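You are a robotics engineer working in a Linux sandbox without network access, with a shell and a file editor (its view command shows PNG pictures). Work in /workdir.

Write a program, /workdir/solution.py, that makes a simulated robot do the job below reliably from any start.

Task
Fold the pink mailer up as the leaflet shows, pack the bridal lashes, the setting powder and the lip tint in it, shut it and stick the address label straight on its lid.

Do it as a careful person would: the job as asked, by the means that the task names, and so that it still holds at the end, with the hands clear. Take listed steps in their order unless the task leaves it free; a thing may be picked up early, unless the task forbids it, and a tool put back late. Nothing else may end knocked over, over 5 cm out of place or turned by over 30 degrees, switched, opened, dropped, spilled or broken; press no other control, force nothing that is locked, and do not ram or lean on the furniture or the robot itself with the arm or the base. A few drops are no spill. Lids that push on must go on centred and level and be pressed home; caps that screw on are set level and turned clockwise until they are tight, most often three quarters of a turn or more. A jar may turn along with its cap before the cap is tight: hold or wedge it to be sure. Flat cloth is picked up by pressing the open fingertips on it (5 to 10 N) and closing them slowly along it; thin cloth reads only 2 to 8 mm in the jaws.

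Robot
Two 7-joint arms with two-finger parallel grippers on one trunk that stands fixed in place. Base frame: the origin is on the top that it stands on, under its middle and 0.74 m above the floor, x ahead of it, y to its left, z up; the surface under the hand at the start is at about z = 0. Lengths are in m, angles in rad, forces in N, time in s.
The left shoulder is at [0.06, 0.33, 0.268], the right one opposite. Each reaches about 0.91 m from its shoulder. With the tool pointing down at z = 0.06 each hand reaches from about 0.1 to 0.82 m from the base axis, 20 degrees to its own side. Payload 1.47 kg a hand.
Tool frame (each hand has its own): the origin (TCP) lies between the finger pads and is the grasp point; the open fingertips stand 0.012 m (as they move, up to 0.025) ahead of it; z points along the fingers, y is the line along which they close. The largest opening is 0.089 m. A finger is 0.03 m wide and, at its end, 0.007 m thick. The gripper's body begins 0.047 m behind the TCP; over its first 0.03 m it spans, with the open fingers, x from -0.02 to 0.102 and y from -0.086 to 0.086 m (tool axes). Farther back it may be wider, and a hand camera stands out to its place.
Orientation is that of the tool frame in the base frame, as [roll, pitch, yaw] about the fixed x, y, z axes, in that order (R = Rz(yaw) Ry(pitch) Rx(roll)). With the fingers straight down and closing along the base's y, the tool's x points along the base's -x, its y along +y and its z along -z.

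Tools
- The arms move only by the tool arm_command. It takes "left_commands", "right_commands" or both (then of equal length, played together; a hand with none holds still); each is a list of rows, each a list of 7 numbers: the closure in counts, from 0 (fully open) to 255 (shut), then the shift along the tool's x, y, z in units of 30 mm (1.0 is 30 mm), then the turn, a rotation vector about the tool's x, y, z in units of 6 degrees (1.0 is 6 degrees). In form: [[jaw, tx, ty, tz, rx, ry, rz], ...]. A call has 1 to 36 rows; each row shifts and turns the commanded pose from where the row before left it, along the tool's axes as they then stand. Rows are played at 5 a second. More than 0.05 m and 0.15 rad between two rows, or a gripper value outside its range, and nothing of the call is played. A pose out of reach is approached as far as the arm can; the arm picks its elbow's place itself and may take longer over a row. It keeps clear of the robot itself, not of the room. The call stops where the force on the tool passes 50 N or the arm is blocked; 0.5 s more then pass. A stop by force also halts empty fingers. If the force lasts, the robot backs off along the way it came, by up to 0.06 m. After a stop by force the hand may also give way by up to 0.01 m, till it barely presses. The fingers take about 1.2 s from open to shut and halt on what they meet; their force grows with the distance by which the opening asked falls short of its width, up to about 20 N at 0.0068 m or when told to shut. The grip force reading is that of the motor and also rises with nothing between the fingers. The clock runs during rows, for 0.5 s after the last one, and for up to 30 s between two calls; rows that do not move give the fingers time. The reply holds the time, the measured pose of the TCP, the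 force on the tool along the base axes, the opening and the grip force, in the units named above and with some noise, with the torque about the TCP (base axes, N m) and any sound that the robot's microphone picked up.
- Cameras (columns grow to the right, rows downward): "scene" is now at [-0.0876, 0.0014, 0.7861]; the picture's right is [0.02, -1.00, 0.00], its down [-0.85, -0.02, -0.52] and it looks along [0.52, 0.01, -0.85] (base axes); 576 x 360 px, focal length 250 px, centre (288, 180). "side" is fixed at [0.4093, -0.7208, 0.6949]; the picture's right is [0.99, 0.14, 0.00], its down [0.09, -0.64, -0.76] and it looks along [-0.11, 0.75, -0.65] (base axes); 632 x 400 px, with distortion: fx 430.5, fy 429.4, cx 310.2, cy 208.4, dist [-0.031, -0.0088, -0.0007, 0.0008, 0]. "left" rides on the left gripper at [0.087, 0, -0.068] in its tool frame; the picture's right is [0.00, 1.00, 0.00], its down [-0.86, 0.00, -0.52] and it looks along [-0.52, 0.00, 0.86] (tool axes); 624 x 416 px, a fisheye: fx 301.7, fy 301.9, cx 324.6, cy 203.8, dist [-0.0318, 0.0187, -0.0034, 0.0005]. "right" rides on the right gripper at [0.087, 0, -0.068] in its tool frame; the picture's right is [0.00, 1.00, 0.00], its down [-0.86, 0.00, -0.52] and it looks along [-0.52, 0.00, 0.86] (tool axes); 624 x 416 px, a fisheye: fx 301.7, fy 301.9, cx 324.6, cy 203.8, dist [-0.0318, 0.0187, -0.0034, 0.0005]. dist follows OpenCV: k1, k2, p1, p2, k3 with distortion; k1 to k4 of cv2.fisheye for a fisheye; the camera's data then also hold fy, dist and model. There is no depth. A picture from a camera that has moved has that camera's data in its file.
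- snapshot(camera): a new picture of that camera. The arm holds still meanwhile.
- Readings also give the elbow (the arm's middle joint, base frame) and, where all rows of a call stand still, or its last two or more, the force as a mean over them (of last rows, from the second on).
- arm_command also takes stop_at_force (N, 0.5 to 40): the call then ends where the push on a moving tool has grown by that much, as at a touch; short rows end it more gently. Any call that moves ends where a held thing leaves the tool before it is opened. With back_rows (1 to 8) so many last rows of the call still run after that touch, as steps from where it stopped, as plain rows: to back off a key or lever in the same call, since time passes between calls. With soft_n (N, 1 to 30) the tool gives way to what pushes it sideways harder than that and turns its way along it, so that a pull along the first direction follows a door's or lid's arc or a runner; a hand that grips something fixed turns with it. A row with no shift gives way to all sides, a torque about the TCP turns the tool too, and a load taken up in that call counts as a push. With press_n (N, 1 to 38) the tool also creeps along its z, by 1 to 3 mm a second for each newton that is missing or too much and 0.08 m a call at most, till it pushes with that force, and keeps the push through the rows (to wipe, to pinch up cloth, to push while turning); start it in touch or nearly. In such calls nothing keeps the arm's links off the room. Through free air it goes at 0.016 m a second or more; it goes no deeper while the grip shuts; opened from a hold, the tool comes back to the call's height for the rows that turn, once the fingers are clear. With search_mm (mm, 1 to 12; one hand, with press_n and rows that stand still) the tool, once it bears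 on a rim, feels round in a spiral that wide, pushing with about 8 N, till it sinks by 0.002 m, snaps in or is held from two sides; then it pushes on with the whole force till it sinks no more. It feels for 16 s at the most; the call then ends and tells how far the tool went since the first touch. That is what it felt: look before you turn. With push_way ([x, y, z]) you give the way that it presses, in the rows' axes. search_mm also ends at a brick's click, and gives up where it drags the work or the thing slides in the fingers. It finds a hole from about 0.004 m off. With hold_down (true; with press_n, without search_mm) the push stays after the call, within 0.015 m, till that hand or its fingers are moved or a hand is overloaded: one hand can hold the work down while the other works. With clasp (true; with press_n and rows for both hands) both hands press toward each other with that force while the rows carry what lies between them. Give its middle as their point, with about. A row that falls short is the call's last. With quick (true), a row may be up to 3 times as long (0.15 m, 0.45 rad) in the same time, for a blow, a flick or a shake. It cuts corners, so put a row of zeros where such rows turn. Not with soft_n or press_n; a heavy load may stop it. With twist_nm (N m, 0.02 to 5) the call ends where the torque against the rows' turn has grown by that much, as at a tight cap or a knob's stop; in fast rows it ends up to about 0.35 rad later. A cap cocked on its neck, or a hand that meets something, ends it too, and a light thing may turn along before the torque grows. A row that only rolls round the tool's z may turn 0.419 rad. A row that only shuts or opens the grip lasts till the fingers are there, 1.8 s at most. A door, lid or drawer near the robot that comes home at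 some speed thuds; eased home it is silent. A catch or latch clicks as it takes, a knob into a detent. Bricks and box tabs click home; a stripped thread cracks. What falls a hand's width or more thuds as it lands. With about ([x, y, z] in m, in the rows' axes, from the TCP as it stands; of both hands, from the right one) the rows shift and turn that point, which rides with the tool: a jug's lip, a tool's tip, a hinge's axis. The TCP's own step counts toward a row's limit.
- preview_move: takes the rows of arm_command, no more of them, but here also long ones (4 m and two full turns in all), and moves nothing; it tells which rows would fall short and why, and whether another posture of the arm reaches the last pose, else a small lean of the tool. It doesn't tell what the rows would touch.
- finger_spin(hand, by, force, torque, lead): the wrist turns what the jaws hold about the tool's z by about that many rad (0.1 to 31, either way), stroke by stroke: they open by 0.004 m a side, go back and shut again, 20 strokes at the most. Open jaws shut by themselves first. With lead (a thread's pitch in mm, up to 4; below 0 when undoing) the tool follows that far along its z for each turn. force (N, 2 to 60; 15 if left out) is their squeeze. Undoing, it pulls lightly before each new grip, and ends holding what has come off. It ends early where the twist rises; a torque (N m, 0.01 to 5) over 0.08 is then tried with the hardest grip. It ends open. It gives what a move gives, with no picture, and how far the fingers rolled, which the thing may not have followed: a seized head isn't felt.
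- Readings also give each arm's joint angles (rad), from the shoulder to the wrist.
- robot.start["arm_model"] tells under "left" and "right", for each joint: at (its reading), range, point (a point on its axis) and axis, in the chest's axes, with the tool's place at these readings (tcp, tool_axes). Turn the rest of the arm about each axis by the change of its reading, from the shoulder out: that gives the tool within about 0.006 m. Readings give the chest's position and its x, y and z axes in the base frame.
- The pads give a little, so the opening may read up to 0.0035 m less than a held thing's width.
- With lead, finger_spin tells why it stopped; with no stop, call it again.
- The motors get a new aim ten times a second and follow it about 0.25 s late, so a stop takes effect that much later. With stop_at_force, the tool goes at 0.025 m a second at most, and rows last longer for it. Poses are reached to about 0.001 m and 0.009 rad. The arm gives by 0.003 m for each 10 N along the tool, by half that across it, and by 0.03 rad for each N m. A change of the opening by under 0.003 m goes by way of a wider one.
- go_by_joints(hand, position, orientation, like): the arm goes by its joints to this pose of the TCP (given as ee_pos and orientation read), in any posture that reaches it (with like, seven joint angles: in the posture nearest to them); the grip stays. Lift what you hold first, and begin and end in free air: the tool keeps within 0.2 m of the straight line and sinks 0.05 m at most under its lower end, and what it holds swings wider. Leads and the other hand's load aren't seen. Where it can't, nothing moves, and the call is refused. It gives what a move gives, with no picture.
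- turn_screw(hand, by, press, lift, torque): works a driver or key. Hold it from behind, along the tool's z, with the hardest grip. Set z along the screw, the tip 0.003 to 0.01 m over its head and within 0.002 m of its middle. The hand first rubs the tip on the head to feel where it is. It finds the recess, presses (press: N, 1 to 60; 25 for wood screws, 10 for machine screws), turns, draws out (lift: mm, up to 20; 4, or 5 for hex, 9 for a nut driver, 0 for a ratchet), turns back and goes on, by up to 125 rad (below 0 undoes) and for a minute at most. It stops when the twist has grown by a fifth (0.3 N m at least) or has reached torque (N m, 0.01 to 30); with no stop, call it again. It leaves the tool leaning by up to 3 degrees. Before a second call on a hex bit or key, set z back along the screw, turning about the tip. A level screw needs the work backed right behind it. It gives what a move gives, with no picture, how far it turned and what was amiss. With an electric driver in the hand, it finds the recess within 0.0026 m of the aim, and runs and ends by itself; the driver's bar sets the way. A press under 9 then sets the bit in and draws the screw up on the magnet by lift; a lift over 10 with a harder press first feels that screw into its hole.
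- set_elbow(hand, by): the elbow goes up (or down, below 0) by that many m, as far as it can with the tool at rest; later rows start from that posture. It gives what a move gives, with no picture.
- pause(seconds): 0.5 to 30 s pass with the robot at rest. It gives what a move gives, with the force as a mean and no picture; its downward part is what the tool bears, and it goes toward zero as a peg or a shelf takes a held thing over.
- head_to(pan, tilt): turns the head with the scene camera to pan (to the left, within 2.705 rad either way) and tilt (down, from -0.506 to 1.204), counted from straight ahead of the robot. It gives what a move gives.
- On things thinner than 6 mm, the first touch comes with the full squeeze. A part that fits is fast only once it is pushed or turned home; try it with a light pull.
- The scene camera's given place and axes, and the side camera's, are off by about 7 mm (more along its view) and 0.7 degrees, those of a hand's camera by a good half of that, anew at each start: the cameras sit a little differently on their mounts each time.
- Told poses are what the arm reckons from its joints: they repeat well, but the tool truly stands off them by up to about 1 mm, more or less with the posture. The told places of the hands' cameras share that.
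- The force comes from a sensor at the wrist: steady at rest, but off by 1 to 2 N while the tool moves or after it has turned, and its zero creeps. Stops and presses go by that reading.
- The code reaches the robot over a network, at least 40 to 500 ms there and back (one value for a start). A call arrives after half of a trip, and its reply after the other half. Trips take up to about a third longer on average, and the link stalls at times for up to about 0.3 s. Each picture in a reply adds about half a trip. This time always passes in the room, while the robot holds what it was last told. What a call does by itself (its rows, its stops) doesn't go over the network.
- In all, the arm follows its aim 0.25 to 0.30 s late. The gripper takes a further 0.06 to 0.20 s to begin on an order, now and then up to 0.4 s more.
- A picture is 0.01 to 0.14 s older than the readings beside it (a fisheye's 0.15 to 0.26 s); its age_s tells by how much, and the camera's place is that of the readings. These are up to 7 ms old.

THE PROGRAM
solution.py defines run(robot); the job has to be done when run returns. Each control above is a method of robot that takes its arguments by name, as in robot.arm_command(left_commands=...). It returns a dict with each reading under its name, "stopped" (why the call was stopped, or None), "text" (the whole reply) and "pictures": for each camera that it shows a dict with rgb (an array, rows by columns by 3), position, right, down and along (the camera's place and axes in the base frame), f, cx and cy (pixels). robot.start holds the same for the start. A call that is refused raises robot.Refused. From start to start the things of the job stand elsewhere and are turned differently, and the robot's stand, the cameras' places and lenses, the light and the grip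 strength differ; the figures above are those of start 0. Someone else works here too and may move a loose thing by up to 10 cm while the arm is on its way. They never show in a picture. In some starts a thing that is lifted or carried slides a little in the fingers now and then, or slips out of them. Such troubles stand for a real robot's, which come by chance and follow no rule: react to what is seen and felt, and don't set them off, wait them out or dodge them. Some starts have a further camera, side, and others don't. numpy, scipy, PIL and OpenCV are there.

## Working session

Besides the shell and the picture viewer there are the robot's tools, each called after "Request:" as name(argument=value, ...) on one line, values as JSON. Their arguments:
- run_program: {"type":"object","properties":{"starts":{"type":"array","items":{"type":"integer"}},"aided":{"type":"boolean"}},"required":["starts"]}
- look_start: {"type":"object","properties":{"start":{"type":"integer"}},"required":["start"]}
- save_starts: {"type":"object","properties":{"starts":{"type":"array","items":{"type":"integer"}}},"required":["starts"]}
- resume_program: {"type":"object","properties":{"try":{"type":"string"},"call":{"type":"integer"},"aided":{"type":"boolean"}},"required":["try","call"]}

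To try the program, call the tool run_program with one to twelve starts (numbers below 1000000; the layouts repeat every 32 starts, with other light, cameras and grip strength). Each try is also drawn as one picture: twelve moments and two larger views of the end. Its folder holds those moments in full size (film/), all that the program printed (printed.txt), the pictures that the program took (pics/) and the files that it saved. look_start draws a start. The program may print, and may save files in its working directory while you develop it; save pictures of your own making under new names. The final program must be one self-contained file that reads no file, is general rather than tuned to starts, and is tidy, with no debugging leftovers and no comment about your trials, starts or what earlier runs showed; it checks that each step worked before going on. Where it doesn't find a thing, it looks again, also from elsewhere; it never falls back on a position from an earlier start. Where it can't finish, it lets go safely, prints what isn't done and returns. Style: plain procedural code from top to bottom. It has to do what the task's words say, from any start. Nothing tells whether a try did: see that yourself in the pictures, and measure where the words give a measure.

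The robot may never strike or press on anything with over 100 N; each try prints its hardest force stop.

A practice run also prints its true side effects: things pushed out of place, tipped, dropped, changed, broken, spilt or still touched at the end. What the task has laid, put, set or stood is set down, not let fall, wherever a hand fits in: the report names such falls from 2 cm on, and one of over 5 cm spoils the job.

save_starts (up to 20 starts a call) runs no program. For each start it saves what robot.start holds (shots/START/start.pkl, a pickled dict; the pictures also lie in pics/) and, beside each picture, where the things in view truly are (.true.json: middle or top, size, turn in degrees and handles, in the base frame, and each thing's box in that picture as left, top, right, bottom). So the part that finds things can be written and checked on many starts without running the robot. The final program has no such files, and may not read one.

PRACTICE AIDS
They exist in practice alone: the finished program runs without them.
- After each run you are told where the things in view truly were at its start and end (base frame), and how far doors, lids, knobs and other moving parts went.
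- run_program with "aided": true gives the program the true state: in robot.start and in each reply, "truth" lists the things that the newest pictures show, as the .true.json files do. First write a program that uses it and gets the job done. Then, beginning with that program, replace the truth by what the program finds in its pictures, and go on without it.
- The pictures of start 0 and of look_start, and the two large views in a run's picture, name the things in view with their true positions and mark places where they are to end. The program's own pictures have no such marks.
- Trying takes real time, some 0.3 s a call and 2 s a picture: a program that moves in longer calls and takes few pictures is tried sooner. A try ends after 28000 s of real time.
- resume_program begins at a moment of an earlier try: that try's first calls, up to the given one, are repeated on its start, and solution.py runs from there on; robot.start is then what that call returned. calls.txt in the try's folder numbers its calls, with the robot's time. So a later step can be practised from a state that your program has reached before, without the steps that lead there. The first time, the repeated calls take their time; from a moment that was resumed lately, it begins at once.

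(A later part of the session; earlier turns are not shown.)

Request:
run_program(starts=[87,73,62,75,61,39,63,33,48,51,44,47], aided=true)

```text
start 87: the program ran to its end; ended at 650 s after 310 calls; force stops 2, the hardest at 65 N; side effects: none; picture: runs/109_start87/film.png
truly, at the start (base frame, m): pink mailer middle [0.122, -0.159, 0.002], turned -108.0 degrees; bridal lashes middle [0.025, 0.19, 0.013], turned -90.0 degrees; pink mailer inside top [0.126, -0.16, 0.003], turned -108.0 degrees; setting powder middle [0.181, 0.19, 0.013], turned -90.0 degrees; lip tint middle [0.103, 0.19, 0.014], turned -90.0 degrees; address label middle [0.056, -0.494, 0.076], turned -82.0 degrees; leaflet middle [0.528, -0.113, 0.133], turned -81.0 degrees; label feeder middle [0.117, -0.486, 0.038], turned -82.0 degrees; pink mailer right lid wing middle [0.25, -0.313, 0.002], turned to 0.0 degrees (shut 90.0, open 0.0); pink mailer left lid wing middle [0.316, -0.109, 0.002], turned to 0.0 degrees (shut 90.0, open 0.0); pink mailer right back ear middle [0.167, -0.292, 0.002], turned to 0.0 degrees (shut 90.0, open 0.0); pink mailer left back ear middle [0.237, -0.078, 0.002], turned to 0.0 degrees (shut 90.0, open 0.0); pink mailer tuck flap middle [0.361, -0.236, 0.002], turned to -0.0 degrees (shut 90.0, open 0.0); pink mailer lid middle [0.284, -0.211, 0.002], turned to -0.0 degrees (shut 90.0, open 0.0); pink mailer left inner wall middle [0.184, 0.034, 0.002], turned to -0.0 degrees (shut 90.0, open 0.0); pink mailer left wall top middle [0.173, -0.001, 0.002], turned to -0.0 degrees (shut 90.0, open 0.0)
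truly, at the end (base frame, m): pink mailer middle [0.332, -0.28, 0.002], turned -81.0 degrees; bridal lashes middle [0.025, 0.19, 0.013], turned -90.0 degrees; pink mailer inside top [0.336, -0.279, 0.003], turned -81.0 degrees; setting powder middle [0.181, 0.19, 0.013], turned -90.0 degrees; lip tint middle [0.103, 0.19, 0.014], turned -90.0 degrees; address label middle [0.056, -0.494, 0.076], turned -82.0 degrees; pink mailer left inner wall middle [0.308, -0.132, 0.092], turned to -31.9 degrees (shut 90.0, open 0.0); pink mailer left lid wing middle [0.4, -0.16, 0.111], turned to -0.6 degrees (shut 90.0, open 0.0); pink mailer right lid wing middle [0.434, -0.372, 0.112], turned to 1.0 degrees (shut 90.0, open 0.0); pink mailer right wall top middle [0.347, -0.369, 0.07], turned to 91.5 degrees (shut 90.0, open 0.0); pink mailer left wall top middle [0.31, -0.144, 0.058], turned to 48.9 degrees (shut 90.0, open 0.0); pink mailer right outer wall middle [0.347, -0.372, 0.036], turned to 89.6 degrees (shut 90.0, open 0.0); pink mailer right inner wall middle [0.346, -0.365, 0.037], turned to 87.9 degrees (shut 90.0, open 0.0); pink mailer right back ear middle [0.378, -0.363, 0.037], turned to 89.7 degrees (shut 90.0, open 0.0); pink mailer left outer wall middle [0.314, -0.165, 0.028], turned to 50.1 degrees (shut 90.0, open 0.0); leaflet middle [0.528, -0.113, 0.133], turned -81.0 degrees
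truly, parts that move: pink mailer right lid wing turns from 90 (shut) to 0 (open) degrees: 0 at the start, 0 to 1.2 on the way, 1 at the end; pink mailer left lid wing turns from 90 (shut) to 0 (open) degrees: 0 at the start, -0.8 to 0.8 on the way, -0.6 at the end; pink mailer right back ear turns from 90 (shut) to 0 (open) degrees: 0 at the start, -33.4 to 166.5 on the way, 89.7 at the end; pink mailer left back ear turns from 90 (shut) to 0 (open) degrees: 0 at the start, -61.9 to 165.4 on the way, 95.8 at the end; pink mailer tuck flap turns from 90 (shut) to 0 (open) degrees: -0 at the start, -26.5 to 113.2 on the way, 5.7 at the end; pink mailer lid turns from 90 (shut) to 0 (open) degrees: -0 at the start, -62.8 to 9.3 on the way, -27.4 at the end; pink mailer left inner wall turns from 90 (shut) to 0 (open) degrees: -0 at the start, -82.8 to 23.1 on the way, -31.9 at the end; pink mailer left wall top turns from 90 (shut) to 0 (open) degrees: -0 at the start, -0 to 92.1 on the way, 48.9 at the end
Trying to lock the other side: a hand was stopped on its way.
Trying to lock the other side: a hand was stopped on its way.
Trying to lock the other side: a hand was stopped on its way.
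Not done: lock the other side, pack the setting powder, pack the bridal lashes, pack the lip tint, fold one wing, fold the other wing, bend the tuck flap, shut the lid, make room for the label, take the label, lay the label on, press the label down.

start 73: the program ran to its end; ended at 1015 s after 484 calls; force stops 0; side effects: none; picture: runs/109_start73/film.png
truly, at the start (base frame, m): pink mailer middle [0.108, -0.166, 0.002], turned -79.0 degrees; bridal lashes middle [0.029, 0.188, 0.013], turned -90.0 degrees; pink mailer inside top [0.112, -0.165, 0.003], turned -79.0 degrees; setting powder middle [0.185, 0.188, 0.013], turned -90.0 degrees; lip tint middle [0.107, 0.188, 0.014], turned -90.0 degrees; address label middle [0.022, -0.465, 0.076], turned -110.0 degrees; leaflet middle [0.572, -0.113, 0.133], turned -101.0 degrees; pink mailer tuck flap middle [0.355, -0.119, 0.002], turned to -0.0 degrees (shut 90.0, open 0.0); pink mailer left lid wing middle [0.255, -0.029, 0.002], turned to 0.0 degrees (shut 90.0, open 0.0); pink mailer lid middle [0.276, -0.134, 0.002], turned to -0.0 degrees (shut 90.0, open 0.0); pink mailer right lid wing middle [0.295, -0.239, 0.002], turned to 0.0 degrees (shut 90.0, open 0.0); pyjama top middle [0.629, 0.206, 0.035], its own corners (two of the hem, then the upper outer ends) [[0.653, 0.146, 0.001], [0.606, 0.197, 0.001], [0.64, 0.312, 0.001], [0.668, 0.231, 0.001]], the middle of its top edge [0.65, 0.222, 0.077], 17% lying open; shorts middle [0.608, -0.531, 0.028], its own corners (two of the hem, then the upper outer ends) [[0.533, -0.539, 0.001], [0.623, -0.438, 0.002], [0.573, -0.481, 0.023], [0.707, -0.492, 0.001]], the middle of its top edge [0.669, -0.477, 0.017], 20% lying open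; pink mailer right back ear middle [0.213, -0.261, 0.002], turned to 0.0 degrees (shut 90.0, open 0.0); pink mailer right inner wall middle [0.147, -0.365, 0.002], turned to -0.0 degrees (shut 90.0, open 0.0); pink mailer left back ear middle [0.17, -0.04, 0.002], turned to 0.0 degrees (shut 90.0, open 0.0)
truly, at the end (base frame, m): pink mailer middle [0.273, -0.037, 0.002], turned 29.0 degrees; bridal lashes middle [0.268, -0.035, 0.029], turned 28.0 degrees; pink mailer inside top [0.271, -0.034, 0.003], turned 29.0 degrees; setting powder middle [0.268, -0.028, 0.012], turned -61.0 degrees; lip tint middle [0.267, -0.035, 0.047], turned 28.0 degrees; address label middle [0.266, -0.035, 0.07], turned 26.0 degrees; pink mailer left wall top middle [0.194, -0.081, 0.07], turned to 91.0 degrees (shut 90.0, open 0.0); pink mailer right wall top middle [0.353, 0.006, 0.07], turned to 91.4 degrees (shut 90.0, open 0.0); pink mailer left front ear middle [0.208, -0.106, 0.035], turned to 89.5 degrees (shut 90.0, open 0.0); pink mailer front wall middle [0.298, -0.083, 0.036], turned to 89.2 degrees (shut 90.0, open 0.0); pink mailer back wall middle [0.249, 0.007, 0.036], turned to 91.1 degrees (shut 90.0, open 0.0); order tray middle [0.109, 0.188, 0.006], turned -90.0 degrees; pink mailer tuck flap middle [0.297, -0.08, 0.035], turned to 88.1 degrees (shut 90.0, open 0.0); pink mailer right lid wing middle [0.341, 0.002, 0.043], turned to 99.9 degrees (shut 90.0, open 0.0); pink mailer left lid wing middle [0.204, -0.073, 0.043], turned to 100.1 degrees (shut 90.0, open 0.0); folded pyjama top middle [0.325, 0.422, 0.031], turned -90.0 degrees
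truly, parts that move: pink mailer tuck flap turns from 90 (shut) to 0 (open) degrees: -0 at the start, -26.4 to 113.6 on the way, 88.1 at the end; pink mailer left lid wing turns from 90 (shut) to 0 (open) degrees: 0 at the start, -0.1 to 172 on the way, 100.1 at the end; pink mailer lid turns from 90 (shut) to 0 (open) degrees: -0 at the start, -67.5 to 91.5 on the way, 91.5 at the end; pink mailer right lid wing turns from 90 (shut) to 0 (open) degrees: 0 at the start, 0 to 172 on the way, 99.9 at the end; pink mailer right back ear turns from 90 (shut) to 0 (open) degrees: 0 at the start, -38.1 to 163.1 on the way, 89.5 at the end; pink mailer right inner wall turns from 90 (shut) to 0 (open) degrees: -0 at the start, -0 to 104.6 on the way, 88 at the end; pink mailer left back ear turns from 90 (shut) to 0 (open) degrees: 0 at the start, -68.3 to 163.9 on the way, 89.5 at the end; pink mailer right wall top turns from 90 (shut) to 0 (open) degrees: -0 at the start, -0 to 94.1 on the way, 91.4 at the end
The mailer is folded, packed, shut and labelled.

start 62: the program ran to its end; ended at 791 s after 396 calls; force stops 0; side effects: none; picture: runs/109_start62/film.png
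truly, at the start (base frame, m): pink mailer middle [0.289, -0.054, 0.002], turned 88.0 degrees; bridal lashes middle [0.384, -0.382, 0.013], turned 92.0 degrees; pink mailer inside top [0.285, -0.053, 0.003], turned 88.0 degrees; setting powder middle [0.228, -0.387, 0.013], turned 92.0 degrees; lip tint middle [0.306, -0.384, 0.014], turned 92.0 degrees; address label middle [0.342, 0.297, 0.076], turned 117.0 degrees; order tray middle [0.304, -0.384, 0.006], turned 92.0 degrees; pink mailer front wall middle [0.375, -0.057, 0.002], turned to 0.0 degrees (shut 90.0, open 0.0); pink mailer right front ear middle [0.379, 0.055, 0.002], turned to -0.0 degrees (shut 90.0, open 0.0); pink mailer left inner wall middle [0.281, -0.256, 0.002], turned to -0.0 degrees (shut 90.0, open 0.0); pink mailer left wall top middle [0.283, -0.219, 0.002], turned to -0.0 degrees (shut 90.0, open 0.0); pink mailer left front ear middle [0.369, -0.17, 0.002], turned to -0.0 degrees (shut 90.0, open 0.0); pink mailer right outer wall middle [0.295, 0.074, 0.002], turned to -0.0 degrees (shut 90.0, open 0.0); pink mailer right wall top middle [0.296, 0.112, 0.002], turned to -0.0 degrees (shut 90.0, open 0.0); pink mailer left outer wall middle [0.284, -0.182, 0.002], turned to -0.0 degrees (shut 90.0, open 0.0); pink mailer right inner wall middle [0.298, 0.149, 0.002], turned to -0.0 degrees (shut 90.0, open 0.0)
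truly, at the end (base frame, m): pink mailer middle [0.348, -0.06, 0.002], turned 112.0 degrees; bridal lashes middle [0.344, -0.06, 0.029], turned -68.0 degrees; pink mailer inside top [0.345, -0.062, 0.003], turned 112.0 degrees; setting powder middle [0.339, -0.063, 0.012], turned 113.0 degrees; lip tint middle [0.344, -0.062, 0.047], turned -68.0 degrees; address label middle [0.342, -0.055, 0.07], turned 112.0 degrees; label feeder middle [0.288, 0.269, 0.038], turned 117.0 degrees; pink mailer right wall top middle [0.314, 0.024, 0.07], turned to 91.0 degrees (shut 90.0, open 0.0); pink mailer left wall top middle [0.382, -0.144, 0.07], turned to 92.1 degrees (shut 90.0, open 0.0); order tray middle [0.304, -0.384, 0.006], turned 92.0 degrees; pink mailer right front ear middle [0.341, 0.034, 0.035], turned to 89.5 degrees (shut 90.0, open 0.0); pink mailer left back ear middle [0.356, -0.154, 0.034], turned to 90.0 degrees (shut 90.0, open 0.0); pink mailer right outer wall middle [0.313, 0.027, 0.036], turned to 89.6 degrees (shut 90.0, open 0.0); pink mailer left outer wall middle [0.383, -0.147, 0.036], turned to 89.6 degrees (shut 90.0, open 0.0); pink mailer right inner wall middle [0.316, 0.02, 0.037], turned to 88.4 degrees (shut 90.0, open 0.0); pink mailer left lid wing middle [0.375, -0.133, 0.043], turned to 100.3 degrees (shut 90.0, open 0.0)
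truly, parts that move: pink mailer front wall turns from 90 (shut) to 0 (open) degrees: 0 at the start, 0 to 137.3 on the way, 89.1 at the end; pink mailer right front ear turns from 90 (shut) to 0 (open) degrees: -0 at the start, -4.8 to 164.4 on the way, 89.5 at the end; pink mailer left inner wall turns from 90 (shut) to 0 (open) degrees: -0 at the start, -0 to 98.7 on the way, 87.3 at the end; pink mailer left wall top turns from 90 (shut) to 0 (open) degrees: -0 at the start, -0 to 94.1 on the way, 92.1 at the end; pink mailer left front ear turns from 90 (shut) to 0 (open) degrees: -0 at the start, -4.8 to 161.2 on the way, 90 at the end; pink mailer right outer wall turns from 90 (shut) to 0 (open) degrees: -0 at the start, -0 to 90.5 on the way, 89.6 at the end; pink mailer right wall top turns from 90 (shut) to 0 (open) degrees: -0 at the start, -0 to 91 on the way, 91 at the end; pink mailer left outer wall turns from 90 (shut) to 0 (open) degrees: -0 at the start, -0 to 90.4 on the way, 89.6 at the end
The mailer is folded, packed, shut and labelled.

start 75: the program ran to its end; ended at 535 s after 233 calls; force stops 2, the hardest at 50 N; side effects: none; picture: runs/109_start75/film.png
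truly, at the start (base frame, m): pink mailer middle [0.076, -0.174, 0.002], turned -89.0 degrees; bridal lashes middle [0.025, 0.19, 0.013], turned -90.0 degrees; pink mailer inside top [0.08, -0.174, 0.003], turned -89.0 degrees; setting powder middle [0.181, 0.19, 0.013], turned -90.0 degrees; lip tint middle [0.103, 0.19, 0.014], turned -90.0 degrees; address label middle [-0.003, -0.468, 0.076], turned -106.0 degrees; leaflet middle [0.533, -0.136, 0.133], turned -85.0 degrees; shorts middle [0.608, -0.531, 0.028], its own corners (two of the hem, then the upper outer ends) [[0.533, -0.538, 0.001], [0.624, -0.438, 0.002], [0.573, -0.481, 0.023], [0.708, -0.492, 0.001]], the middle of its top edge [0.669, -0.477, 0.017], 20% lying open; pink mailer right lid wing middle [0.248, -0.278, 0.002], turned to 0.0 degrees (shut 90.0, open 0.0); pink mailer tuck flap middle [0.327, -0.169, 0.002], turned to -0.0 degrees (shut 90.0, open 0.0); pink mailer left lid wing middle [0.243, -0.063, 0.002], turned to 0.0 degrees (shut 90.0, open 0.0); pyjama top middle [0.629, 0.206, 0.035], its own corners (two of the hem, then the upper outer ends) [[0.653, 0.147, 0.001], [0.606, 0.197, 0.001], [0.639, 0.312, 0.001], [0.668, 0.231, 0.001]], the middle of its top edge [0.65, 0.222, 0.077], 17% lying open; folded shorts middle [0.34, -0.748, 0.024], turned 0.0 degrees; folded shorts middle [0.34, -0.755, 0.008], turned 0.0 degrees; pink mailer lid middle [0.246, -0.17, 0.002], turned to -0.0 degrees (shut 90.0, open 0.0); pink mailer right back ear middle [0.163, -0.285, 0.002], turned to 0.0 degrees (shut 90.0, open 0.0)
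truly, at the end (base frame, m): pink mailer middle [0.19, -0.064, 0.002], turned -123.0 degrees; bridal lashes middle [0.025, 0.19, 0.013], turned -90.0 degrees; pink mailer inside top [0.193, -0.066, 0.003], turned -123.0 degrees; setting powder middle [0.181, 0.19, 0.013], turned -90.0 degrees; lip tint middle [0.103, 0.19, 0.014], turned -90.0 degrees; address label middle [-0.003, -0.468, 0.076], turned -106.0 degrees; pink mailer right lid wing middle [0.254, -0.233, 0.07], turned to 1.0 degrees (shut 90.0, open 0.0); pink mailer tuck flap middle [0.375, -0.184, 0.101], turned to 4.2 degrees (shut 90.0, open 0.0); pink mailer lid middle [0.312, -0.143, 0.069], turned to -24.5 degrees (shut 90.0, open 0.0); pink mailer left front ear middle [0.2, 0.064, 0.033], turned to -1.4 degrees (shut 90.0, open 0.0); pink mailer left inner wall middle [0.3, 0.106, 0.003], turned to 0.7 degrees (shut 90.0, open 0.0); pink mailer right back ear middle [0.191, -0.199, 0.025], turned to -0.6 degrees (shut 90.0, open 0.0); pink mailer left wall top middle [0.28, 0.075, 0.002], turned to 0.8 degrees (shut 90.0, open 0.0); pink mailer left outer wall middle [0.259, 0.043, 0.002], turned to 0.3 degrees (shut 90.0, open 0.0); order tray middle [0.105, 0.19, 0.006], turned -90.0 degrees; pink mailer left back ear middle [0.314, -0.01, 0.025], turned to -0.6 degrees (shut 90.0, open 0.0)
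truly, parts that move: pink mailer right lid wing turns from 90 (shut) to 0 (open) degrees: 0 at the start, 0 to 1.2 on the way, 1 at the end; pink mailer tuck flap turns from 90 (shut) to 0 (open) degrees: -0 at the start, -27.4 to 112.5 on the way, 4.2 at the end; pink mailer left lid wing turns from 90 (shut) to 0 (open) degrees: 0 at the start, -0.5 to 0.8 on the way, -0.4 at the end; pink mailer lid turns from 90 (shut) to 0 (open) degrees: -0 at the start, -47.9 to 9.7 on the way, -24.5 at the end; pink mailer right back ear turns from 90 (shut) to 0 (open) degrees: 0 at the start, -0.7 to 0.1 on the way, -0.6 at the end; pink mailer right inner wall turns from 90 (shut) to 0 (open) degrees: -0 at the start, -0.4 to -0 on the way, -0.4 at the end; pink mailer right wall top turns from 90 (shut) to 0 (open) degrees: -0 at the start, -0.4 to -0 on the way, -0.4 at the end; pink mailer back wall turns from 90 (shut) to 0 (open) degrees: -0 at the start, -0.1 to 131.8 on the way, 46 at the end
Trying to raise the back wall: a hand was stopped on its way.
Trying to raise the back wall: the lid slipped off the fingers.
Trying to raise the back wall: a hand was stopped on its way.
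Not done: raise the back wall, lock one side, lock the other side, pack the setting powder, pack the bridal lashes, pack the lip tint, fold one wing, fold the other wing, bend the tuck flap, shut the lid, make room for the label, take the label, lay the label on, press the label down.

start 61: the program ran to its end; ended at 1062 s after 533 calls; force stops 0; side effects: none; picture: runs/109_start61/film.png
truly, at the start (base frame, m): pink mailer middle [0.127, -0.141, 0.002], turned -107.0 degrees; bridal lashes middle [0.03, 0.188, 0.013], turned -89.0 degrees; pink mailer inside top [0.13, -0.142, 0.003], turned -107.0 degrees; setting powder middle [0.186, 0.19, 0.013], turned -89.0 degrees; lip tint middle [0.108, 0.189, 0.014], turned -89.0 degrees; address label middle [0.024, -0.496, 0.076], turned -73.0 degrees; shorts middle [0.608, -0.531, 0.028], its own corners (two of the hem, then the upper outer ends) [[0.533, -0.538, 0.001], [0.624, -0.438, 0.002], [0.573, -0.481, 0.023], [0.708, -0.492, 0.001]], the middle of its top edge [0.669, -0.477, 0.017], 20% lying open; leaflet middle [0.545, -0.116, 0.133], turned -94.0 degrees; pink mailer left lid wing middle [0.32, -0.086, 0.002], turned to 0.0 degrees (shut 90.0, open 0.0); pink mailer right lid wing middle [0.259, -0.292, 0.002], turned to 0.0 degrees (shut 90.0, open 0.0); pink mailer tuck flap middle [0.367, -0.212, 0.002], turned to -0.0 degrees (shut 90.0, open 0.0); pink mailer left back ear middle [0.24, -0.057, 0.002], turned to 0.0 degrees (shut 90.0, open 0.0); pink mailer lid middle [0.29, -0.189, 0.002], turned to -0.0 degrees (shut 90.0, open 0.0); folded shorts middle [0.34, -0.748, 0.024], turned 0.0 degrees; pink mailer back wall middle [0.209, -0.165, 0.002], turned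 to -0.0 degrees (shut 90.0, open 0.0); pink mailer left wall top middle [0.174, 0.018, 0.002], turned to -0.0 degrees (shut 90.0, open 0.0)
truly, at the end (base frame, m): pink mailer middle [0.272, -0.042, 0.002], turned 28.0 degrees; bridal lashes middle [0.268, -0.037, 0.029], turned 26.0 degrees; lip tint middle [0.267, -0.038, 0.047], turned 27.0 degrees; address label middle [0.264, -0.04, 0.07], turned 27.0 degrees; pink mailer right wall top middle [0.351, 0.001, 0.071], turned to 90.3 degrees (shut 90.0, open 0.0); pink mailer left wall top middle [0.192, -0.084, 0.071], turned to 90.6 degrees (shut 90.0, open 0.0); pink mailer front wall middle [0.296, -0.087, 0.036], turned to 89.1 degrees (shut 90.0, open 0.0); pink mailer back wall middle [0.248, 0.003, 0.036], turned to 91.1 degrees (shut 90.0, open 0.0); order tray middle [0.11, 0.189, 0.006], turned -89.0 degrees; pink mailer tuck flap middle [0.295, -0.085, 0.035], turned to 88.1 degrees (shut 90.0, open 0.0); pink mailer right lid wing middle [0.339, -0.003, 0.043], turned to 99.6 degrees (shut 90.0, open 0.0); pink mailer left lid wing middle [0.202, -0.077, 0.043], turned to 99.6 degrees (shut 90.0, open 0.0); pink mailer right outer wall middle [0.354, 0.003, 0.036], turned to 89.6 degrees (shut 90.0, open 0.0); pink mailer lid middle [0.271, -0.041, 0.068], turned to 91.5 degrees (shut 90.0, open 0.0); pink mailer right inner wall middle [0.348, -0.001, 0.037], turned to 89.1 degrees (shut 90.0, open 0.0); pink mailer left outer wall middle [0.189, -0.086, 0.036], turned to 89.6 degrees (shut 90.0, open 0.0)
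truly, parts that move: pink mailer left lid wing turns from 90 (shut) to 0 (open) degrees: 0 at the start, -0.2 to 172 on the way, 99.6 at the end; pink mailer right lid wing turns from 90 (shut) to 0 (open) degrees: 0 at the start, 0 to 172 on the way, 99.6 at the end; pink mailer tuck flap turns from 90 (shut) to 0 (open) degrees: -0 at the start, -26.6 to 115.6 on the way, 88.1 at the end; pink mailer left back ear turns from 90 (shut) to 0 (open) degrees: 0 at the start, -69 to 166 on the way, 90 at the end; pink mailer lid turns from 90 (shut) to 0 (open) degrees: -0 at the start, -69.1 to 91.5 on the way, 91.5 at the end; pink mailer back wall turns from 90 (shut) to 0 (open) degrees: -0 at the start, -0.1 to 159.6 on the way, 91.1 at the end; pink mailer left wall top turns from 90 (shut) to 0 (open) degrees: -0 at the start, -0 to 94.2 on the way, 90.6 at the end; pink mailer right back ear turns from 90 (shut) to 0 (open) degrees: 0 at the start, -69 to 169.6 on the way, 89.5 at the end
Trying to pack the setting powder: row 1 steps farther than a row can; nothing moved.
Trying to fold one wing: the wing was not caught.
The mailer is folded, packed, shut and labelled.

start 39: the program ran to its end; ended at 1022 s after 477 calls; force stops 0; side effects: none; picture: runs/109_start39/film.png
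truly, at the start (base frame, m): pink mailer middle [0.085, 0.156, 0.002], turned -98.0 degrees; bridal lashes middle [0.034, 0.536, 0.013], turned -88.0 degrees; pink mailer inside top [0.089, 0.155, 0.003], turned -98.0 degrees; setting powder middle [0.19, 0.54, 0.013], turned -88.0 degrees; lip tint middle [0.112, 0.538, 0.014], turned -88.0 degrees; address label middle [0.095, -0.164, 0.076], turned -63.0 degrees; pink mailer tuck flap middle [0.333, 0.12, 0.002], turned to -0.0 degrees (shut 90.0, open 0.0); leaflet middle [0.587, 0.241, 0.133], turned -93.0 degrees; pink mailer lid middle [0.253, 0.132, 0.002], turned to -0.0 degrees (shut 90.0, open 0.0); pink mailer right lid wing middle [0.237, 0.025, 0.002], turned to 0.0 degrees (shut 90.0, open 0.0); pink mailer left lid wing middle [0.268, 0.238, 0.002], turned to 0.0 degrees (shut 90.0, open 0.0); order tray middle [0.114, 0.538, 0.006], turned -88.0 degrees; pink mailer back wall middle [0.17, 0.144, 0.002], turned to -0.0 degrees (shut 90.0, open 0.0); pink mailer right back ear middle [0.152, 0.032, 0.002], turned to 0.0 degrees (shut 90.0, open 0.0); folded pyjama top middle [0.325, 0.772, 0.031], turned -90.0 degrees; folded pyjama top middle [0.322, 0.766, 0.01], turned -91.0 degrees
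truly, at the end (base frame, m): pink mailer middle [0.315, 0.046, 0.002], turned 34.0 degrees; bridal lashes middle [0.305, 0.048, 0.029], turned -146.0 degrees; setting powder middle [0.311, 0.046, 0.012], turned 121.0 degrees; lip tint middle [0.307, 0.049, 0.047], turned -145.0 degrees; address label middle [0.311, 0.047, 0.07], turned 34.0 degrees; pink mailer right wall top middle [0.389, 0.097, 0.071], turned to 89.7 degrees (shut 90.0, open 0.0); pink mailer left wall top middle [0.24, -0.004, 0.071], turned to 90.5 degrees (shut 90.0, open 0.0); label feeder middle [0.147, -0.136, 0.038], turned -64.0 degrees; pink mailer left front ear middle [0.257, -0.028, 0.035], turned to 89.8 degrees (shut 90.0, open 0.0); pink mailer right back ear middle [0.373, 0.12, 0.034], turned to 89.5 degrees (shut 90.0, open 0.0); pink mailer right lid wing middle [0.378, 0.092, 0.043], turned to 100.1 degrees (shut 90.0, open 0.0); pink mailer back wall middle [0.286, 0.088, 0.036], turned to 91.1 degrees (shut 90.0, open 0.0); pink mailer front wall middle [0.344, 0.003, 0.036], turned to 89.1 degrees (shut 90.0, open 0.0); pink mailer left lid wing middle [0.249, 0.004, 0.043], turned to 99.8 degrees (shut 90.0, open 0.0); pink mailer right outer wall middle [0.392, 0.099, 0.036], turned to 89.6 degrees (shut 90.0, open 0.0); pink mailer right inner wall middle [0.386, 0.095, 0.037], turned to 89.7 degrees (shut 90.0, open 0.0)
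truly, parts that move: pink mailer tuck flap turns from 90 (shut) to 0 (open) degrees: -0 at the start, -25.6 to 114.5 on the way, 88.2 at the end; pink mailer lid turns from 90 (shut) to 0 (open) degrees: -0 at the start, -68.1 to 91.4 on the way, 91.4 at the end; pink mailer right lid wing turns from 90 (shut) to 0 (open) degrees: 0 at the start, -0.3 to 172 on the way, 100.1 at the end; pink mailer left lid wing turns from 90 (shut) to 0 (open) degrees: 0 at the start, 0 to 172 on the way, 99.8 at the end; pink mailer back wall turns from 90 (shut) to 0 (open) degrees: -0 at the start, -0.1 to 159.9 on the way, 91.1 at the end; pink mailer right back ear turns from 90 (shut) to 0 (open) degrees: 0 at the start, -70 to 168.9 on the way, 89.5 at the end; pink mailer left back ear turns from 90 (shut) to 0 (open) degrees: 0 at the start, -70 to 164.2 on the way, 90 at the end; pink mailer left inner wall turns from 90 (shut) to 0 (open) degrees: -0 at the start, -0 to 101.1 on the way, 88.9 at the end
The mailer is folded, packed, shut and labelled.

start 63: the program ran to its end; ended at 811 s after 406 calls; force stops 0; side effects: none; picture: runs/109_start63/film.png
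truly, at the start (base frame, m): pink mailer middle [0.329, 0.065, 0.002], turned 126.0 degrees; bridal lashes middle [0.238, -0.29, 0.013], turned -91.0 degrees; pink mailer inside top [0.326, 0.063, 0.003], turned 126.0 degrees; setting powder middle [0.394, -0.292, 0.013], turned -91.0 degrees; lip tint middle [0.316, -0.291, 0.014], turned -91.0 degrees; address label middle [0.361, 0.364, 0.076], turned 86.0 degrees; pink mailer front wall middle [0.399, 0.115, 0.002], turned to 0.0 degrees (shut 90.0, open 0.0); pink mailer right front ear middle [0.331, 0.206, 0.002], turned to -0.0 degrees (shut 90.0, open 0.0); pink mailer left front ear middle [0.464, 0.023, 0.002], turned to -0.0 degrees (shut 90.0, open 0.0); order tray middle [0.318, -0.291, 0.006], turned -91.0 degrees; pink mailer right outer wall middle [0.254, 0.169, 0.002], turned to -0.0 degrees (shut 90.0, open 0.0); pink mailer right wall top middle [0.232, 0.199, 0.002], turned to -0.0 degrees (shut 90.0, open 0.0); pink mailer left outer wall middle [0.404, -0.039, 0.002], turned to -0.0 degrees (shut 90.0, open 0.0); label feeder middle [0.3, 0.369, 0.038], turned 86.0 degrees; pink mailer back wall middle [0.26, 0.014, 0.002], turned to -0.0 degrees (shut 90.0, open 0.0); pink mailer right inner wall middle [0.21, 0.229, 0.002], turned to -0.0 degrees (shut 90.0, open 0.0)
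truly, at the end (base frame, m): pink mailer middle [0.362, -0.035, 0.002], turned 113.0 degrees; bridal lashes middle [0.363, -0.041, 0.029], turned -66.0 degrees; pink mailer inside top [0.358, -0.036, 0.003], turned 113.0 degrees; setting powder middle [0.358, -0.039, 0.012], turned -157.0 degrees; lip tint middle [0.36, -0.039, 0.047], turned -67.0 degrees; address label middle [0.355, -0.03, 0.07], turned 114.0 degrees; pink mailer left wall top middle [0.398, -0.118, 0.07], turned to 91.4 degrees (shut 90.0, open 0.0); pink mailer right wall top middle [0.326, 0.048, 0.07], turned to 92.2 degrees (shut 90.0, open 0.0); order tray middle [0.318, -0.291, 0.006], turned -91.0 degrees; pink mailer right front ear middle [0.353, 0.06, 0.035], turned to 89.5 degrees (shut 90.0, open 0.0); pink mailer left back ear middle [0.372, -0.128, 0.034], turned to 90.0 degrees (shut 90.0, open 0.0); label feeder middle [0.3, 0.369, 0.038], turned 86.0 degrees; pink mailer left outer wall middle [0.399, -0.121, 0.036], turned to 89.6 degrees (shut 90.0, open 0.0); pink mailer right outer wall middle [0.325, 0.051, 0.036], turned to 89.6 degrees (shut 90.0, open 0.0); pink mailer left lid wing middle [0.391, -0.107, 0.043], turned to 99.7 degrees (shut 90.0, open 0.0); pink mailer left inner wall middle [0.396, -0.114, 0.037], turned to 88.0 degrees (shut 90.0, open 0.0)
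truly, parts that move: pink mailer front wall turns from 90 (shut) to 0 (open) degrees: 0 at the start, 0 to 135.7 on the way, 89.1 at the end; pink mailer right front ear turns from 90 (shut) to 0 (open) degrees: -0 at the start, -2.4 to 160.1 on the way, 89.5 at the end; pink mailer left front ear turns from 90 (shut) to 0 (open) degrees: -0 at the start, -2.4 to 155.7 on the way, 89.7 at the end; pink mailer right outer wall turns from 90 (shut) to 0 (open) degrees: -0 at the start, -0 to 90.4 on the way, 89.6 at the end; pink mailer right wall top turns from 90 (shut) to 0 (open) degrees: -0 at the start, -0 to 94.1 on the way, 92.2 at the end; pink mailer left outer wall turns from 90 (shut) to 0 (open) degrees: -0 at the start, -0 to 90.4 on the way, 89.6 at the end; pink mailer back wall turns from 90 (shut) to 0 (open) degrees: -0 at the start, -0 to 160.9 on the way, 91.1 at the end; pink mailer right inner wall turns from 90 (shut) to 0 (open) degrees: -0 at the start, -0 to 105.1 on the way, 87.2 at the end
The mailer is folded, packed, shut and labelled.

start 33: the program ran to its end; ended at 710 s after 387 calls; force stops 0; side effects: none; picture: runs/109_start33/film.png
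truly, at the start (base frame, m): pink mailer middle [0.281, -0.053, 0.002], turned 103.0 degrees; bridal lashes middle [0.375, -0.383, 0.013], turned 89.0 degrees; pink mailer inside top [0.277, -0.053, 0.003], turned 103.0 degrees; setting powder middle [0.219, -0.381, 0.013], turned 89.0 degrees; lip tint middle [0.297, -0.382, 0.014], turned 89.0 degrees; address label middle [0.398, 0.292, 0.076], turned 61.0 degrees; pink mailer front wall middle [0.365, -0.034, 0.002], turned to 0.0 degrees (shut 90.0, open 0.0); folded pyjama top middle [0.075, -0.622, 0.031], turned 90.0 degrees; pink mailer left front ear middle [0.388, -0.144, 0.002], turned to -0.0 degrees (shut 90.0, open 0.0); folded pyjama top middle [0.078, -0.616, 0.01], turned 89.0 degrees; pink mailer right front ear middle [0.339, 0.076, 0.002], turned to -0.0 degrees (shut 90.0, open 0.0); pink mailer left outer wall middle [0.309, -0.178, 0.002], turned to -0.0 degrees (shut 90.0, open 0.0); pink mailer left wall top middle [0.317, -0.214, 0.002], turned to -0.0 degrees (shut 90.0, open 0.0); pink mailer left inner wall middle [0.325, -0.251, 0.002], turned to -0.0 degrees (shut 90.0, open 0.0); pink mailer right outer wall middle [0.253, 0.072, 0.002], turned to -0.0 degrees (shut 90.0, open 0.0); pink mailer back wall middle [0.197, -0.071, 0.002], turned to -0.0 degrees (shut 90.0, open 0.0)
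truly, at the end (base frame, m): pink mailer middle [0.366, -0.098, 0.002], turned 119.0 degrees; bridal lashes middle [0.363, -0.101, 0.029], turned -61.0 degrees; pink mailer inside top [0.362, -0.1, 0.003], turned 119.0 degrees; setting powder middle [0.357, -0.103, 0.012], turned 119.0 degrees; lip tint middle [0.363, -0.102, 0.047], turned -61.0 degrees; address label middle [0.357, -0.095, 0.07], turned 120.0 degrees; pink mailer right wall top middle [0.322, -0.019, 0.071], turned to 90.2 degrees (shut 90.0, open 0.0); pink mailer left wall top middle [0.409, -0.178, 0.07], turned to 91.7 degrees (shut 90.0, open 0.0); order tray middle [0.295, -0.382, 0.006], turned 89.0 degrees; pink mailer right front ear middle [0.348, -0.005, 0.035], turned to 89.5 degrees (shut 90.0, open 0.0); pink mailer left back ear middle [0.384, -0.191, 0.034], turned to 89.9 degrees (shut 90.0, open 0.0); pink mailer right outer wall middle [0.321, -0.016, 0.036], turned to 89.6 degrees (shut 90.0, open 0.0); label feeder middle [0.345, 0.322, 0.038], turned 61.0 degrees; pink mailer left outer wall middle [0.41, -0.18, 0.036], turned to 89.6 degrees (shut 90.0, open 0.0); pink mailer left lid wing middle [0.401, -0.168, 0.043], turned to 99.7 degrees (shut 90.0, open 0.0); pink mailer right inner wall middle [0.324, -0.022, 0.037], turned to 89.2 degrees (shut 90.0, open 0.0)
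truly, parts that move: pink mailer front wall turns from 90 (shut) to 0 (open) degrees: 0 at the start, 0 to 137.1 on the way, 89.1 at the end; pink mailer left front ear turns from 90 (shut) to 0 (open) degrees: -0 at the start, -4.6 to 156.3 on the way, 89.5 at the end; pink mailer right front ear turns from 90 (shut) to 0 (open) degrees: -0 at the start, -4.6 to 166.1 on the way, 89.5 at the end; pink mailer left outer wall turns from 90 (shut) to 0 (open) degrees: -0 at the start, -0 to 90.4 on the way, 89.6 at the end; pink mailer left wall top turns from 90 (shut) to 0 (open) degrees: -0 at the start, -0 to 94 on the way, 91.7 at the end; pink mailer left inner wall turns from 90 (shut) to 0 (open) degrees: -0 at the start, -0 to 103.3 on the way, 87.7 at the end; pink mailer right outer wall turns from 90 (shut) to 0 (open) degrees: -0 at the start, -0 to 90.5 on the way, 89.6 at the end; pink mailer back wall turns from 90 (shut) to 0 (open) degrees: -0 at the start, -0 to 158.9 on the way, 91.1 at the end
The mailer is folded, packed, shut and labelled.

start 48: the program ran to its end; ended at 1016 s after 498 calls; force stops 0; side effects: none; picture: runs/109_start48/film.png
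truly, at the start (base frame, m): pink mailer middle [0.13, 0.165, 0.002], turned -60.0 degrees; bridal lashes middle [0.025, 0.49, 0.013], turned -90.0 degrees; pink mailer inside top [0.133, 0.167, 0.003], turned -60.0 degrees; setting powder middle [0.181, 0.49, 0.013], turned -90.0 degrees; lip tint middle [0.103, 0.49, 0.014], turned -90.0 degrees; address label middle [0.091, -0.215, 0.076], turned -69.0 degrees; shorts middle [0.608, -0.231, 0.028], its own corners (two of the hem, then the upper outer ends) [[0.533, -0.239, 0.001], [0.623, -0.138, 0.002], [0.573, -0.181, 0.023], [0.707, -0.192, 0.001]], the middle of its top edge [0.669, -0.177, 0.017], 20% lying open; folded shorts middle [0.34, -0.448, 0.024], turned 0.0 degrees; folded shorts middle [0.34, -0.455, 0.008], turned 0.0 degrees; folded pyjama top middle [0.325, 0.722, 0.031], turned -90.0 degrees; folded pyjama top middle [0.322, 0.716, 0.01], turned -91.0 degrees; order tray middle [0.105, 0.49, 0.006], turned -90.0 degrees
truly, at the end (base frame, m): pink mailer middle [0.297, 0.02, 0.002], turned 36.0 degrees; bridal lashes middle [0.284, 0.017, 0.029], turned -144.0 degrees; pink mailer inside top [0.295, 0.023, 0.003], turned 36.0 degrees; setting powder middle [0.291, 0.03, 0.012], turned 126.0 degrees; lip tint middle [0.292, 0.023, 0.047], turned -144.0 degrees; address label middle [0.29, 0.022, 0.07], turned 35.0 degrees; label feeder middle [0.148, -0.192, 0.038], turned -69.0 degrees; pink mailer right wall top middle [0.37, 0.073, 0.071], turned to 89.3 degrees (shut 90.0, open 0.0); pink mailer left wall top middle [0.224, -0.032, 0.071], turned to 90.4 degrees (shut 90.0, open 0.0); pink mailer right back ear middle [0.354, 0.095, 0.034], turned to 89.5 degrees (shut 90.0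, open 0.0); pink mailer left front ear middle [0.241, -0.056, 0.035], turned to 90.0 degrees (shut 90.0, open 0.0); pink mailer right lid wing middle [0.359, 0.067, 0.043], turned to 100.0 degrees (shut 90.0, open 0.0); pink mailer right outer wall middle [0.373, 0.074, 0.036], turned to 89.6 degrees (shut 90.0, open 0.0); pink mailer back wall middle [0.267, 0.061, 0.036], turned to 91.1 degrees (shut 90.0, open 0.0); pink mailer right inner wall middle [0.367, 0.07, 0.037], turned to 90.1 degrees (shut 90.0, open 0.0); pink mailer left lid wing middle [0.233, -0.023, 0.043], turned to 100.4 degrees (shut 90.0, open 0.0)
truly, parts that move: pink mailer tuck flap turns from 90 (shut) to 0 (open) degrees: -0 at the start, -26.1 to 115.5 on the way, 88.1 at the end; pink mailer left lid wing turns from 90 (shut) to 0 (open) degrees: 0 at the start, 0 to 172 on the way, 100.4 at the end; pink mailer lid turns from 90 (shut) to 0 (open) degrees: -0 at the start, -66.3 to 91.5 on the way, 91.5 at the end; pink mailer left back ear turns from 90 (shut) to 0 (open) degrees: 0 at the start, -73.1 to 165.5 on the way, 90 at the end; pink mailer back wall turns from 90 (shut) to 0 (open) degrees: -0 at the start, -0.1 to 160.9 on the way, 91.1 at the end; pink mailer right lid wing turns from 90 (shut) to 0 (open) degrees: 0 at the start, -1.1 to 172 on the way, 100 at the end; pink mailer left inner wall turns from 90 (shut) to 0 (open) degrees: -0 at the start, -0 to 108.1 on the way, 89 at the end; pink mailer right inner wall turns from 90 (shut) to 0 (open) degrees: -0 at the start, -0 to 109.3 on the way, 90.1 at the end
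The mailer is folded, packed, shut and labelled.

start 51: the program ran to its end; ended at 1070 s after 507 calls; force stops 0; side effects: none; picture: runs/109_start51/film.png
truly, at the start (base frame, m): pink mailer middle [0.111, 0.164, 0.002], turned -65.0 degrees; bridal lashes middle [0.013, 0.537, 0.013], turned -88.0 degrees; pink mailer inside top [0.115, 0.166, 0.003], turned -65.0 degrees; setting powder middle [0.169, 0.544, 0.013], turned -88.0 degrees; lip tint middle [0.091, 0.541, 0.014], turned -88.0 degrees; address label middle [0.039, -0.121, 0.076], turned -87.0 degrees; leaflet middle [0.537, 0.228, 0.133], turned -88.0 degrees; pink mailer right lid wing middle [0.31, 0.14, 0.002], turned to 0.0 degrees (shut 90.0, open 0.0); pink mailer right back ear middle [0.236, 0.099, 0.002], turned to 0.0 degrees (shut 90.0, open 0.0); order tray middle [0.093, 0.541, 0.006], turned -88.0 degrees; pink mailer tuck flap middle [0.338, 0.272, 0.002], turned to -0.0 degrees (shut 90.0, open 0.0); shorts middle [0.608, -0.181, 0.028], its own corners (two of the hem, then the upper outer ends) [[0.533, -0.188, 0.001], [0.623, -0.088, 0.002], [0.573, -0.131, 0.023], [0.708, -0.142, 0.001]], the middle of its top edge [0.669, -0.127, 0.017], 20% lying open; pink mailer lid middle [0.265, 0.237, 0.002], turned to -0.0 degrees (shut 90.0, open 0.0); folded pyjama top middle [0.324, 0.772, 0.031], turned -90.0 degrees; pink mailer right inner wall middle [0.198, -0.019, 0.002], turned to -0.0 degrees (shut 90.0, open 0.0); pink mailer right wall top middle [0.182, 0.014, 0.002], turned to -0.0 degrees (shut 90.0, open 0.0)
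truly, at the end (base frame, m): pink mailer middle [0.263, 0.058, 0.002], turned 42.0 degrees; bridal lashes middle [0.256, 0.058, 0.029], turned -137.0 degrees; pink mailer inside top [0.261, 0.061, 0.003], turned 42.0 degrees; setting powder middle [0.255, 0.065, 0.012], turned 133.0 degrees; lip tint middle [0.257, 0.059, 0.047], turned -137.0 degrees; address label middle [0.263, 0.063, 0.07], turned 42.0 degrees; pink mailer right wall top middle [0.33, 0.119, 0.071], turned to 89.7 degrees (shut 90.0, open 0.0); pink mailer left wall top middle [0.197, -0.003, 0.07], turned to 91.0 degrees (shut 90.0, open 0.0); label feeder middle [0.1, -0.118, 0.038], turned -87.0 degrees; pink mailer right lid wing middle [0.319, 0.112, 0.043], turned to 99.9 degrees (shut 90.0, open 0.0); pink mailer right outer wall middle [0.332, 0.121, 0.036], turned to 89.6 degrees (shut 90.0, open 0.0); pink mailer right inner wall middle [0.327, 0.116, 0.037], turned to 89.7 degrees (shut 90.0, open 0.0); pink mailer left outer wall middle [0.194, -0.005, 0.036], turned to 89.6 degrees (shut 90.0, open 0.0); pink mailer left lid wing middle [0.204, 0.007, 0.043], turned to 99.7 degrees (shut 90.0, open 0.0); pink mailer left inner wall middle [0.199, 0.0, 0.037], turned to 88.4 degrees (shut 90.0, open 0.0); pink mailer front wall middle [0.298, 0.019, 0.036], turned to 89.2 degrees (shut 90.0, open 0.0)
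truly, parts that move: pink mailer right lid wing turns from 90 (shut) to 0 (open) degrees: 0 at the start, -0.5 to 172 on the way, 99.9 at the end; pink mailer right back ear turns from 90 (shut) to 0 (open) degrees: 0 at the start, -72.5 to 166.4 on the way, 90 at the end; pink mailer tuck flap turns from 90 (shut) to 0 (open) degrees: -0 at the start, -26.9 to 114.3 on the way, 87.9 at the end; pink mailer lid turns from 90 (shut) to 0 (open) degrees: -0 at the start, -66.6 to 91.7 on the way, 91.7 at the end; pink mailer right inner wall turns from 90 (shut) to 0 (open) degrees: -0 at the start, -0 to 109.6 on the way, 89.7 at the end; pink mailer right wall top turns from 90 (shut) to 0 (open) degrees: -0 at the start, -0 to 91.3 on the way, 89.7 at the end; pink mailer left lid wing turns from 90 (shut) to 0 (open) degrees: 0 at the start, 0 to 172 on the way, 99.7 at the end; pink mailer left back ear turns from 90 (shut) to 0 (open) degrees: 0 at the start, -72.5 to 166.1 on the way, 89.5 at the end
Trying to lock the other side: a hand was stopped on its way.
The mailer is folded, packed, shut and labelled.

start 44: the program ran to its end; ended at 759 s after 385 calls; force stops 0; side effects: none; picture: runs/109_start44/film.png
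truly, at the start (base frame, m): pink mailer middle [0.299, 0.084, 0.002], turned 110.0 degrees; bridal lashes middle [0.375, -0.29, 0.013], turned 90.0 degrees; pink mailer inside top [0.296, 0.083, 0.003], turned 110.0 degrees; setting powder middle [0.219, -0.29, 0.013], turned 90.0 degrees; lip tint middle [0.297, -0.29, 0.014], turned 90.0 degrees; address label middle [0.405, 0.375, 0.076], turned 87.0 degrees; pink mailer front wall middle [0.38, 0.114, 0.002], turned to 0.0 degrees (shut 90.0, open 0.0); pink mailer right front ear middle [0.341, 0.219, 0.002], turned to -0.0 degrees (shut 90.0, open 0.0); pink mailer right outer wall middle [0.256, 0.205, 0.002], turned to -0.0 degrees (shut 90.0, open 0.0); pink mailer left front ear middle [0.417, 0.007, 0.002], turned to -0.0 degrees (shut 90.0, open 0.0); order tray middle [0.295, -0.29, 0.006], turned 90.0 degrees; pink mailer right wall top middle [0.243, 0.24, 0.002], turned to -0.0 degrees (shut 90.0, open 0.0); pink mailer back wall middle [0.218, 0.055, 0.002], turned to -0.0 degrees (shut 90.0, open 0.0); pink mailer left outer wall middle [0.343, -0.036, 0.002], turned to -0.0 degrees (shut 90.0, open 0.0); pink mailer right back ear middle [0.182, 0.162, 0.002], turned to 0.0 degrees (shut 90.0, open 0.0); pink mailer right inner wall middle [0.231, 0.275, 0.002], turned to -0.0 degrees (shut 90.0, open 0.0)
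truly, at the end (base frame, m): pink mailer middle [0.362, -0.017, 0.002], turned 112.0 degrees; bridal lashes middle [0.36, -0.02, 0.029], turned 112.0 degrees; pink mailer inside top [0.359, -0.019, 0.003], turned 112.0 degrees; setting powder middle [0.356, -0.023, 0.012], turned 114.0 degrees; lip tint middle [0.361, -0.024, 0.047], turned 112.0 degrees; address label middle [0.355, -0.014, 0.07], turned 113.0 degrees; pink mailer left wall top middle [0.396, -0.101, 0.07], turned to 92.9 degrees (shut 90.0, open 0.0); pink mailer right wall top middle [0.329, 0.067, 0.07], turned to 93.1 degrees (shut 90.0, open 0.0); order tray middle [0.295, -0.29, 0.006], turned 90.0 degrees; label feeder middle [0.344, 0.379, 0.038], turned 87.0 degrees; pink mailer right front ear middle [0.356, 0.077, 0.035], turned to 89.5 degrees (shut 90.0, open 0.0); pink mailer left back ear middle [0.37, -0.111, 0.034], turned to 89.5 degrees (shut 90.0, open 0.0); pink mailer left outer wall middle [0.397, -0.104, 0.036], turned to 89.6 degrees (shut 90.0, open 0.0); pink mailer right outer wall middle [0.328, 0.07, 0.036], turned to 89.6 degrees (shut 90.0, open 0.0); pink mailer left lid wing middle [0.389, -0.09, 0.043], turned to 100.2 degrees (shut 90.0, open 0.0); pink mailer left inner wall middle [0.395, -0.097, 0.037], turned to 86.5 degrees (shut 90.0, open 0.0)
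truly, parts that move: pink mailer front wall turns from 90 (shut) to 0 (open) degrees: 0 at the start, 0 to 136.8 on the way, 89.1 at the end; pink mailer right front ear turns from 90 (shut) to 0 (open) degrees: -0 at the start, -4 to 162.6 on the way, 89.5 at the end; pink mailer right outer wall turns from 90 (shut) to 0 (open) degrees: -0 at the start, -0 to 90.5 on the way, 89.6 at the end; pink mailer left front ear turns from 90 (shut) to 0 (open) degrees: -0 at the start, -4 to 164 on the way, 89.5 at the end; pink mailer right wall top turns from 90 (shut) to 0 (open) degrees: -0 at the start, -0 to 94.3 on the way, 93.1 at the end; pink mailer back wall turns from 90 (shut) to 0 (open) degrees: -0 at the start, -0 to 161 on the way, 91.1 at the end; pink mailer left outer wall turns from 90 (shut) to 0 (open) degrees: -0 at the start, -0 to 90.5 on the way, 89.6 at the end; pink mailer right back ear turns from 90 (shut) to 0 (open) degrees: 0 at the start, -73.5 to 165.9 on the way, 89.6 at the end
The mailer is folded, packed, shut and labelled.

start 47: the program ran to its end; ended at 727 s after 391 calls; force stops 0; side effects: none; picture: runs/109_start47/film.png
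truly, at the start (base frame, m): pink mailer middle [0.312, 0.064, 0.002], turned 109.0 degrees; bridal lashes middle [0.375, -0.29, 0.013], turned 90.0 degrees; pink mailer inside top [0.308, 0.063, 0.003], turned 109.0 degrees; setting powder middle [0.219, -0.29, 0.013], turned 90.0 degrees; lip tint middle [0.297, -0.29, 0.014], turned 90.0 degrees; address label middle [0.39, 0.41, 0.076], turned 114.0 degrees; pink mailer front wall middle [0.393, 0.093, 0.002], turned to 0.0 degrees (shut 90.0, open 0.0); pink mailer left front ear middle [0.429, -0.014, 0.002], turned to -0.0 degrees (shut 90.0, open 0.0); pink mailer right front ear middle [0.355, 0.199, 0.002], turned to -0.0 degrees (shut 90.0, open 0.0); pink mailer left outer wall middle [0.354, -0.056, 0.002], turned to -0.0 degrees (shut 90.0, open 0.0); pink mailer left wall top middle [0.366, -0.092, 0.002], turned to -0.0 degrees (shut 90.0, open 0.0); pink mailer right outer wall middle [0.27, 0.185, 0.002], turned to -0.0 degrees (shut 90.0, open 0.0); pink mailer left inner wall middle [0.378, -0.127, 0.002], turned to -0.0 degrees (shut 90.0, open 0.0); pink mailer back wall middle [0.231, 0.036, 0.002], turned to -0.0 degrees (shut 90.0, open 0.0); pink mailer right wall top middle [0.258, 0.221, 0.002], turned to -0.0 degrees (shut 90.0, open 0.0); pink mailer left back ear middle [0.269, -0.07, 0.002], turned to 0.0 degrees (shut 90.0, open 0.0)
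truly, at the end (base frame, m): pink mailer middle [0.362, -0.007, 0.002], turned 112.0 degrees; bridal lashes middle [0.359, -0.009, 0.029], turned 112.0 degrees; pink mailer inside top [0.358, -0.008, 0.003], turned 112.0 degrees; setting powder middle [0.353, -0.011, 0.012], turned 111.0 degrees; lip tint middle [0.358, -0.01, 0.047], turned 111.0 degrees; address label middle [0.356, -0.002, 0.07], turned 112.0 degrees; pink mailer right wall top middle [0.329, 0.077, 0.07], turned to 92.3 degrees (shut 90.0, open 0.0); pink mailer left wall top middle [0.395, -0.09, 0.071], turned to 89.4 degrees (shut 90.0, open 0.0); label feeder middle [0.334, 0.385, 0.038], turned 114.0 degrees; order tray middle [0.295, -0.29, 0.006], turned 90.0 degrees; pink mailer right front ear middle [0.356, 0.088, 0.035], turned to 89.8 degrees (shut 90.0, open 0.0); pink mailer left back ear middle [0.369, -0.101, 0.034], turned to 90.0 degrees (shut 90.0, open 0.0); pink mailer right outer wall middle [0.327, 0.08, 0.036], turned to 89.6 degrees (shut 90.0, open 0.0); pink mailer right inner wall middle [0.33, 0.074, 0.037], turned to 87.1 degrees (shut 90.0, open 0.0); pink mailer left outer wall middle [0.396, -0.094, 0.036], turned to 89.6 degrees (shut 90.0, open 0.0); pink mailer right lid wing middle [0.332, 0.064, 0.044], turned to 102.4 degrees (shut 90.0, open 0.0)
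truly, parts that move: pink mailer front wall turns from 90 (shut) to 0 (open) degrees: 0 at the start, 0 to 136.9 on the way, 89.1 at the end; pink mailer left front ear turns from 90 (shut) to 0 (open) degrees: -0 at the start, -4.3 to 159 on the way, 89.8 at the end; pink mailer right front ear turns from 90 (shut) to 0 (open) degrees: -0 at the start, -4.3 to 160.8 on the way, 89.8 at the end; pink mailer left outer wall turns from 90 (shut) to 0 (open) degrees: -0 at the start, -0 to 90.4 on the way, 89.6 at the end; pink mailer left wall top turns from 90 (shut) to 0 (open) degrees: -0 at the start, -0 to 89.5 on the way, 89.4 at the end; pink mailer right outer wall turns from 90 (shut) to 0 (open) degrees: -0 at the start, -0 to 90.5 on the way, 89.6 at the end; pink mailer left inner wall turns from 90 (shut) to 0 (open) degrees: -0 at the start, -0 to 110.3 on the way, 90 at the end; pink mailer back wall turns from 90 (shut) to 0 (open) degrees: -0 at the start, -0 to 160.2 on the way, 91.1 at the end
The mailer is folded, packed, shut and labelled.
```

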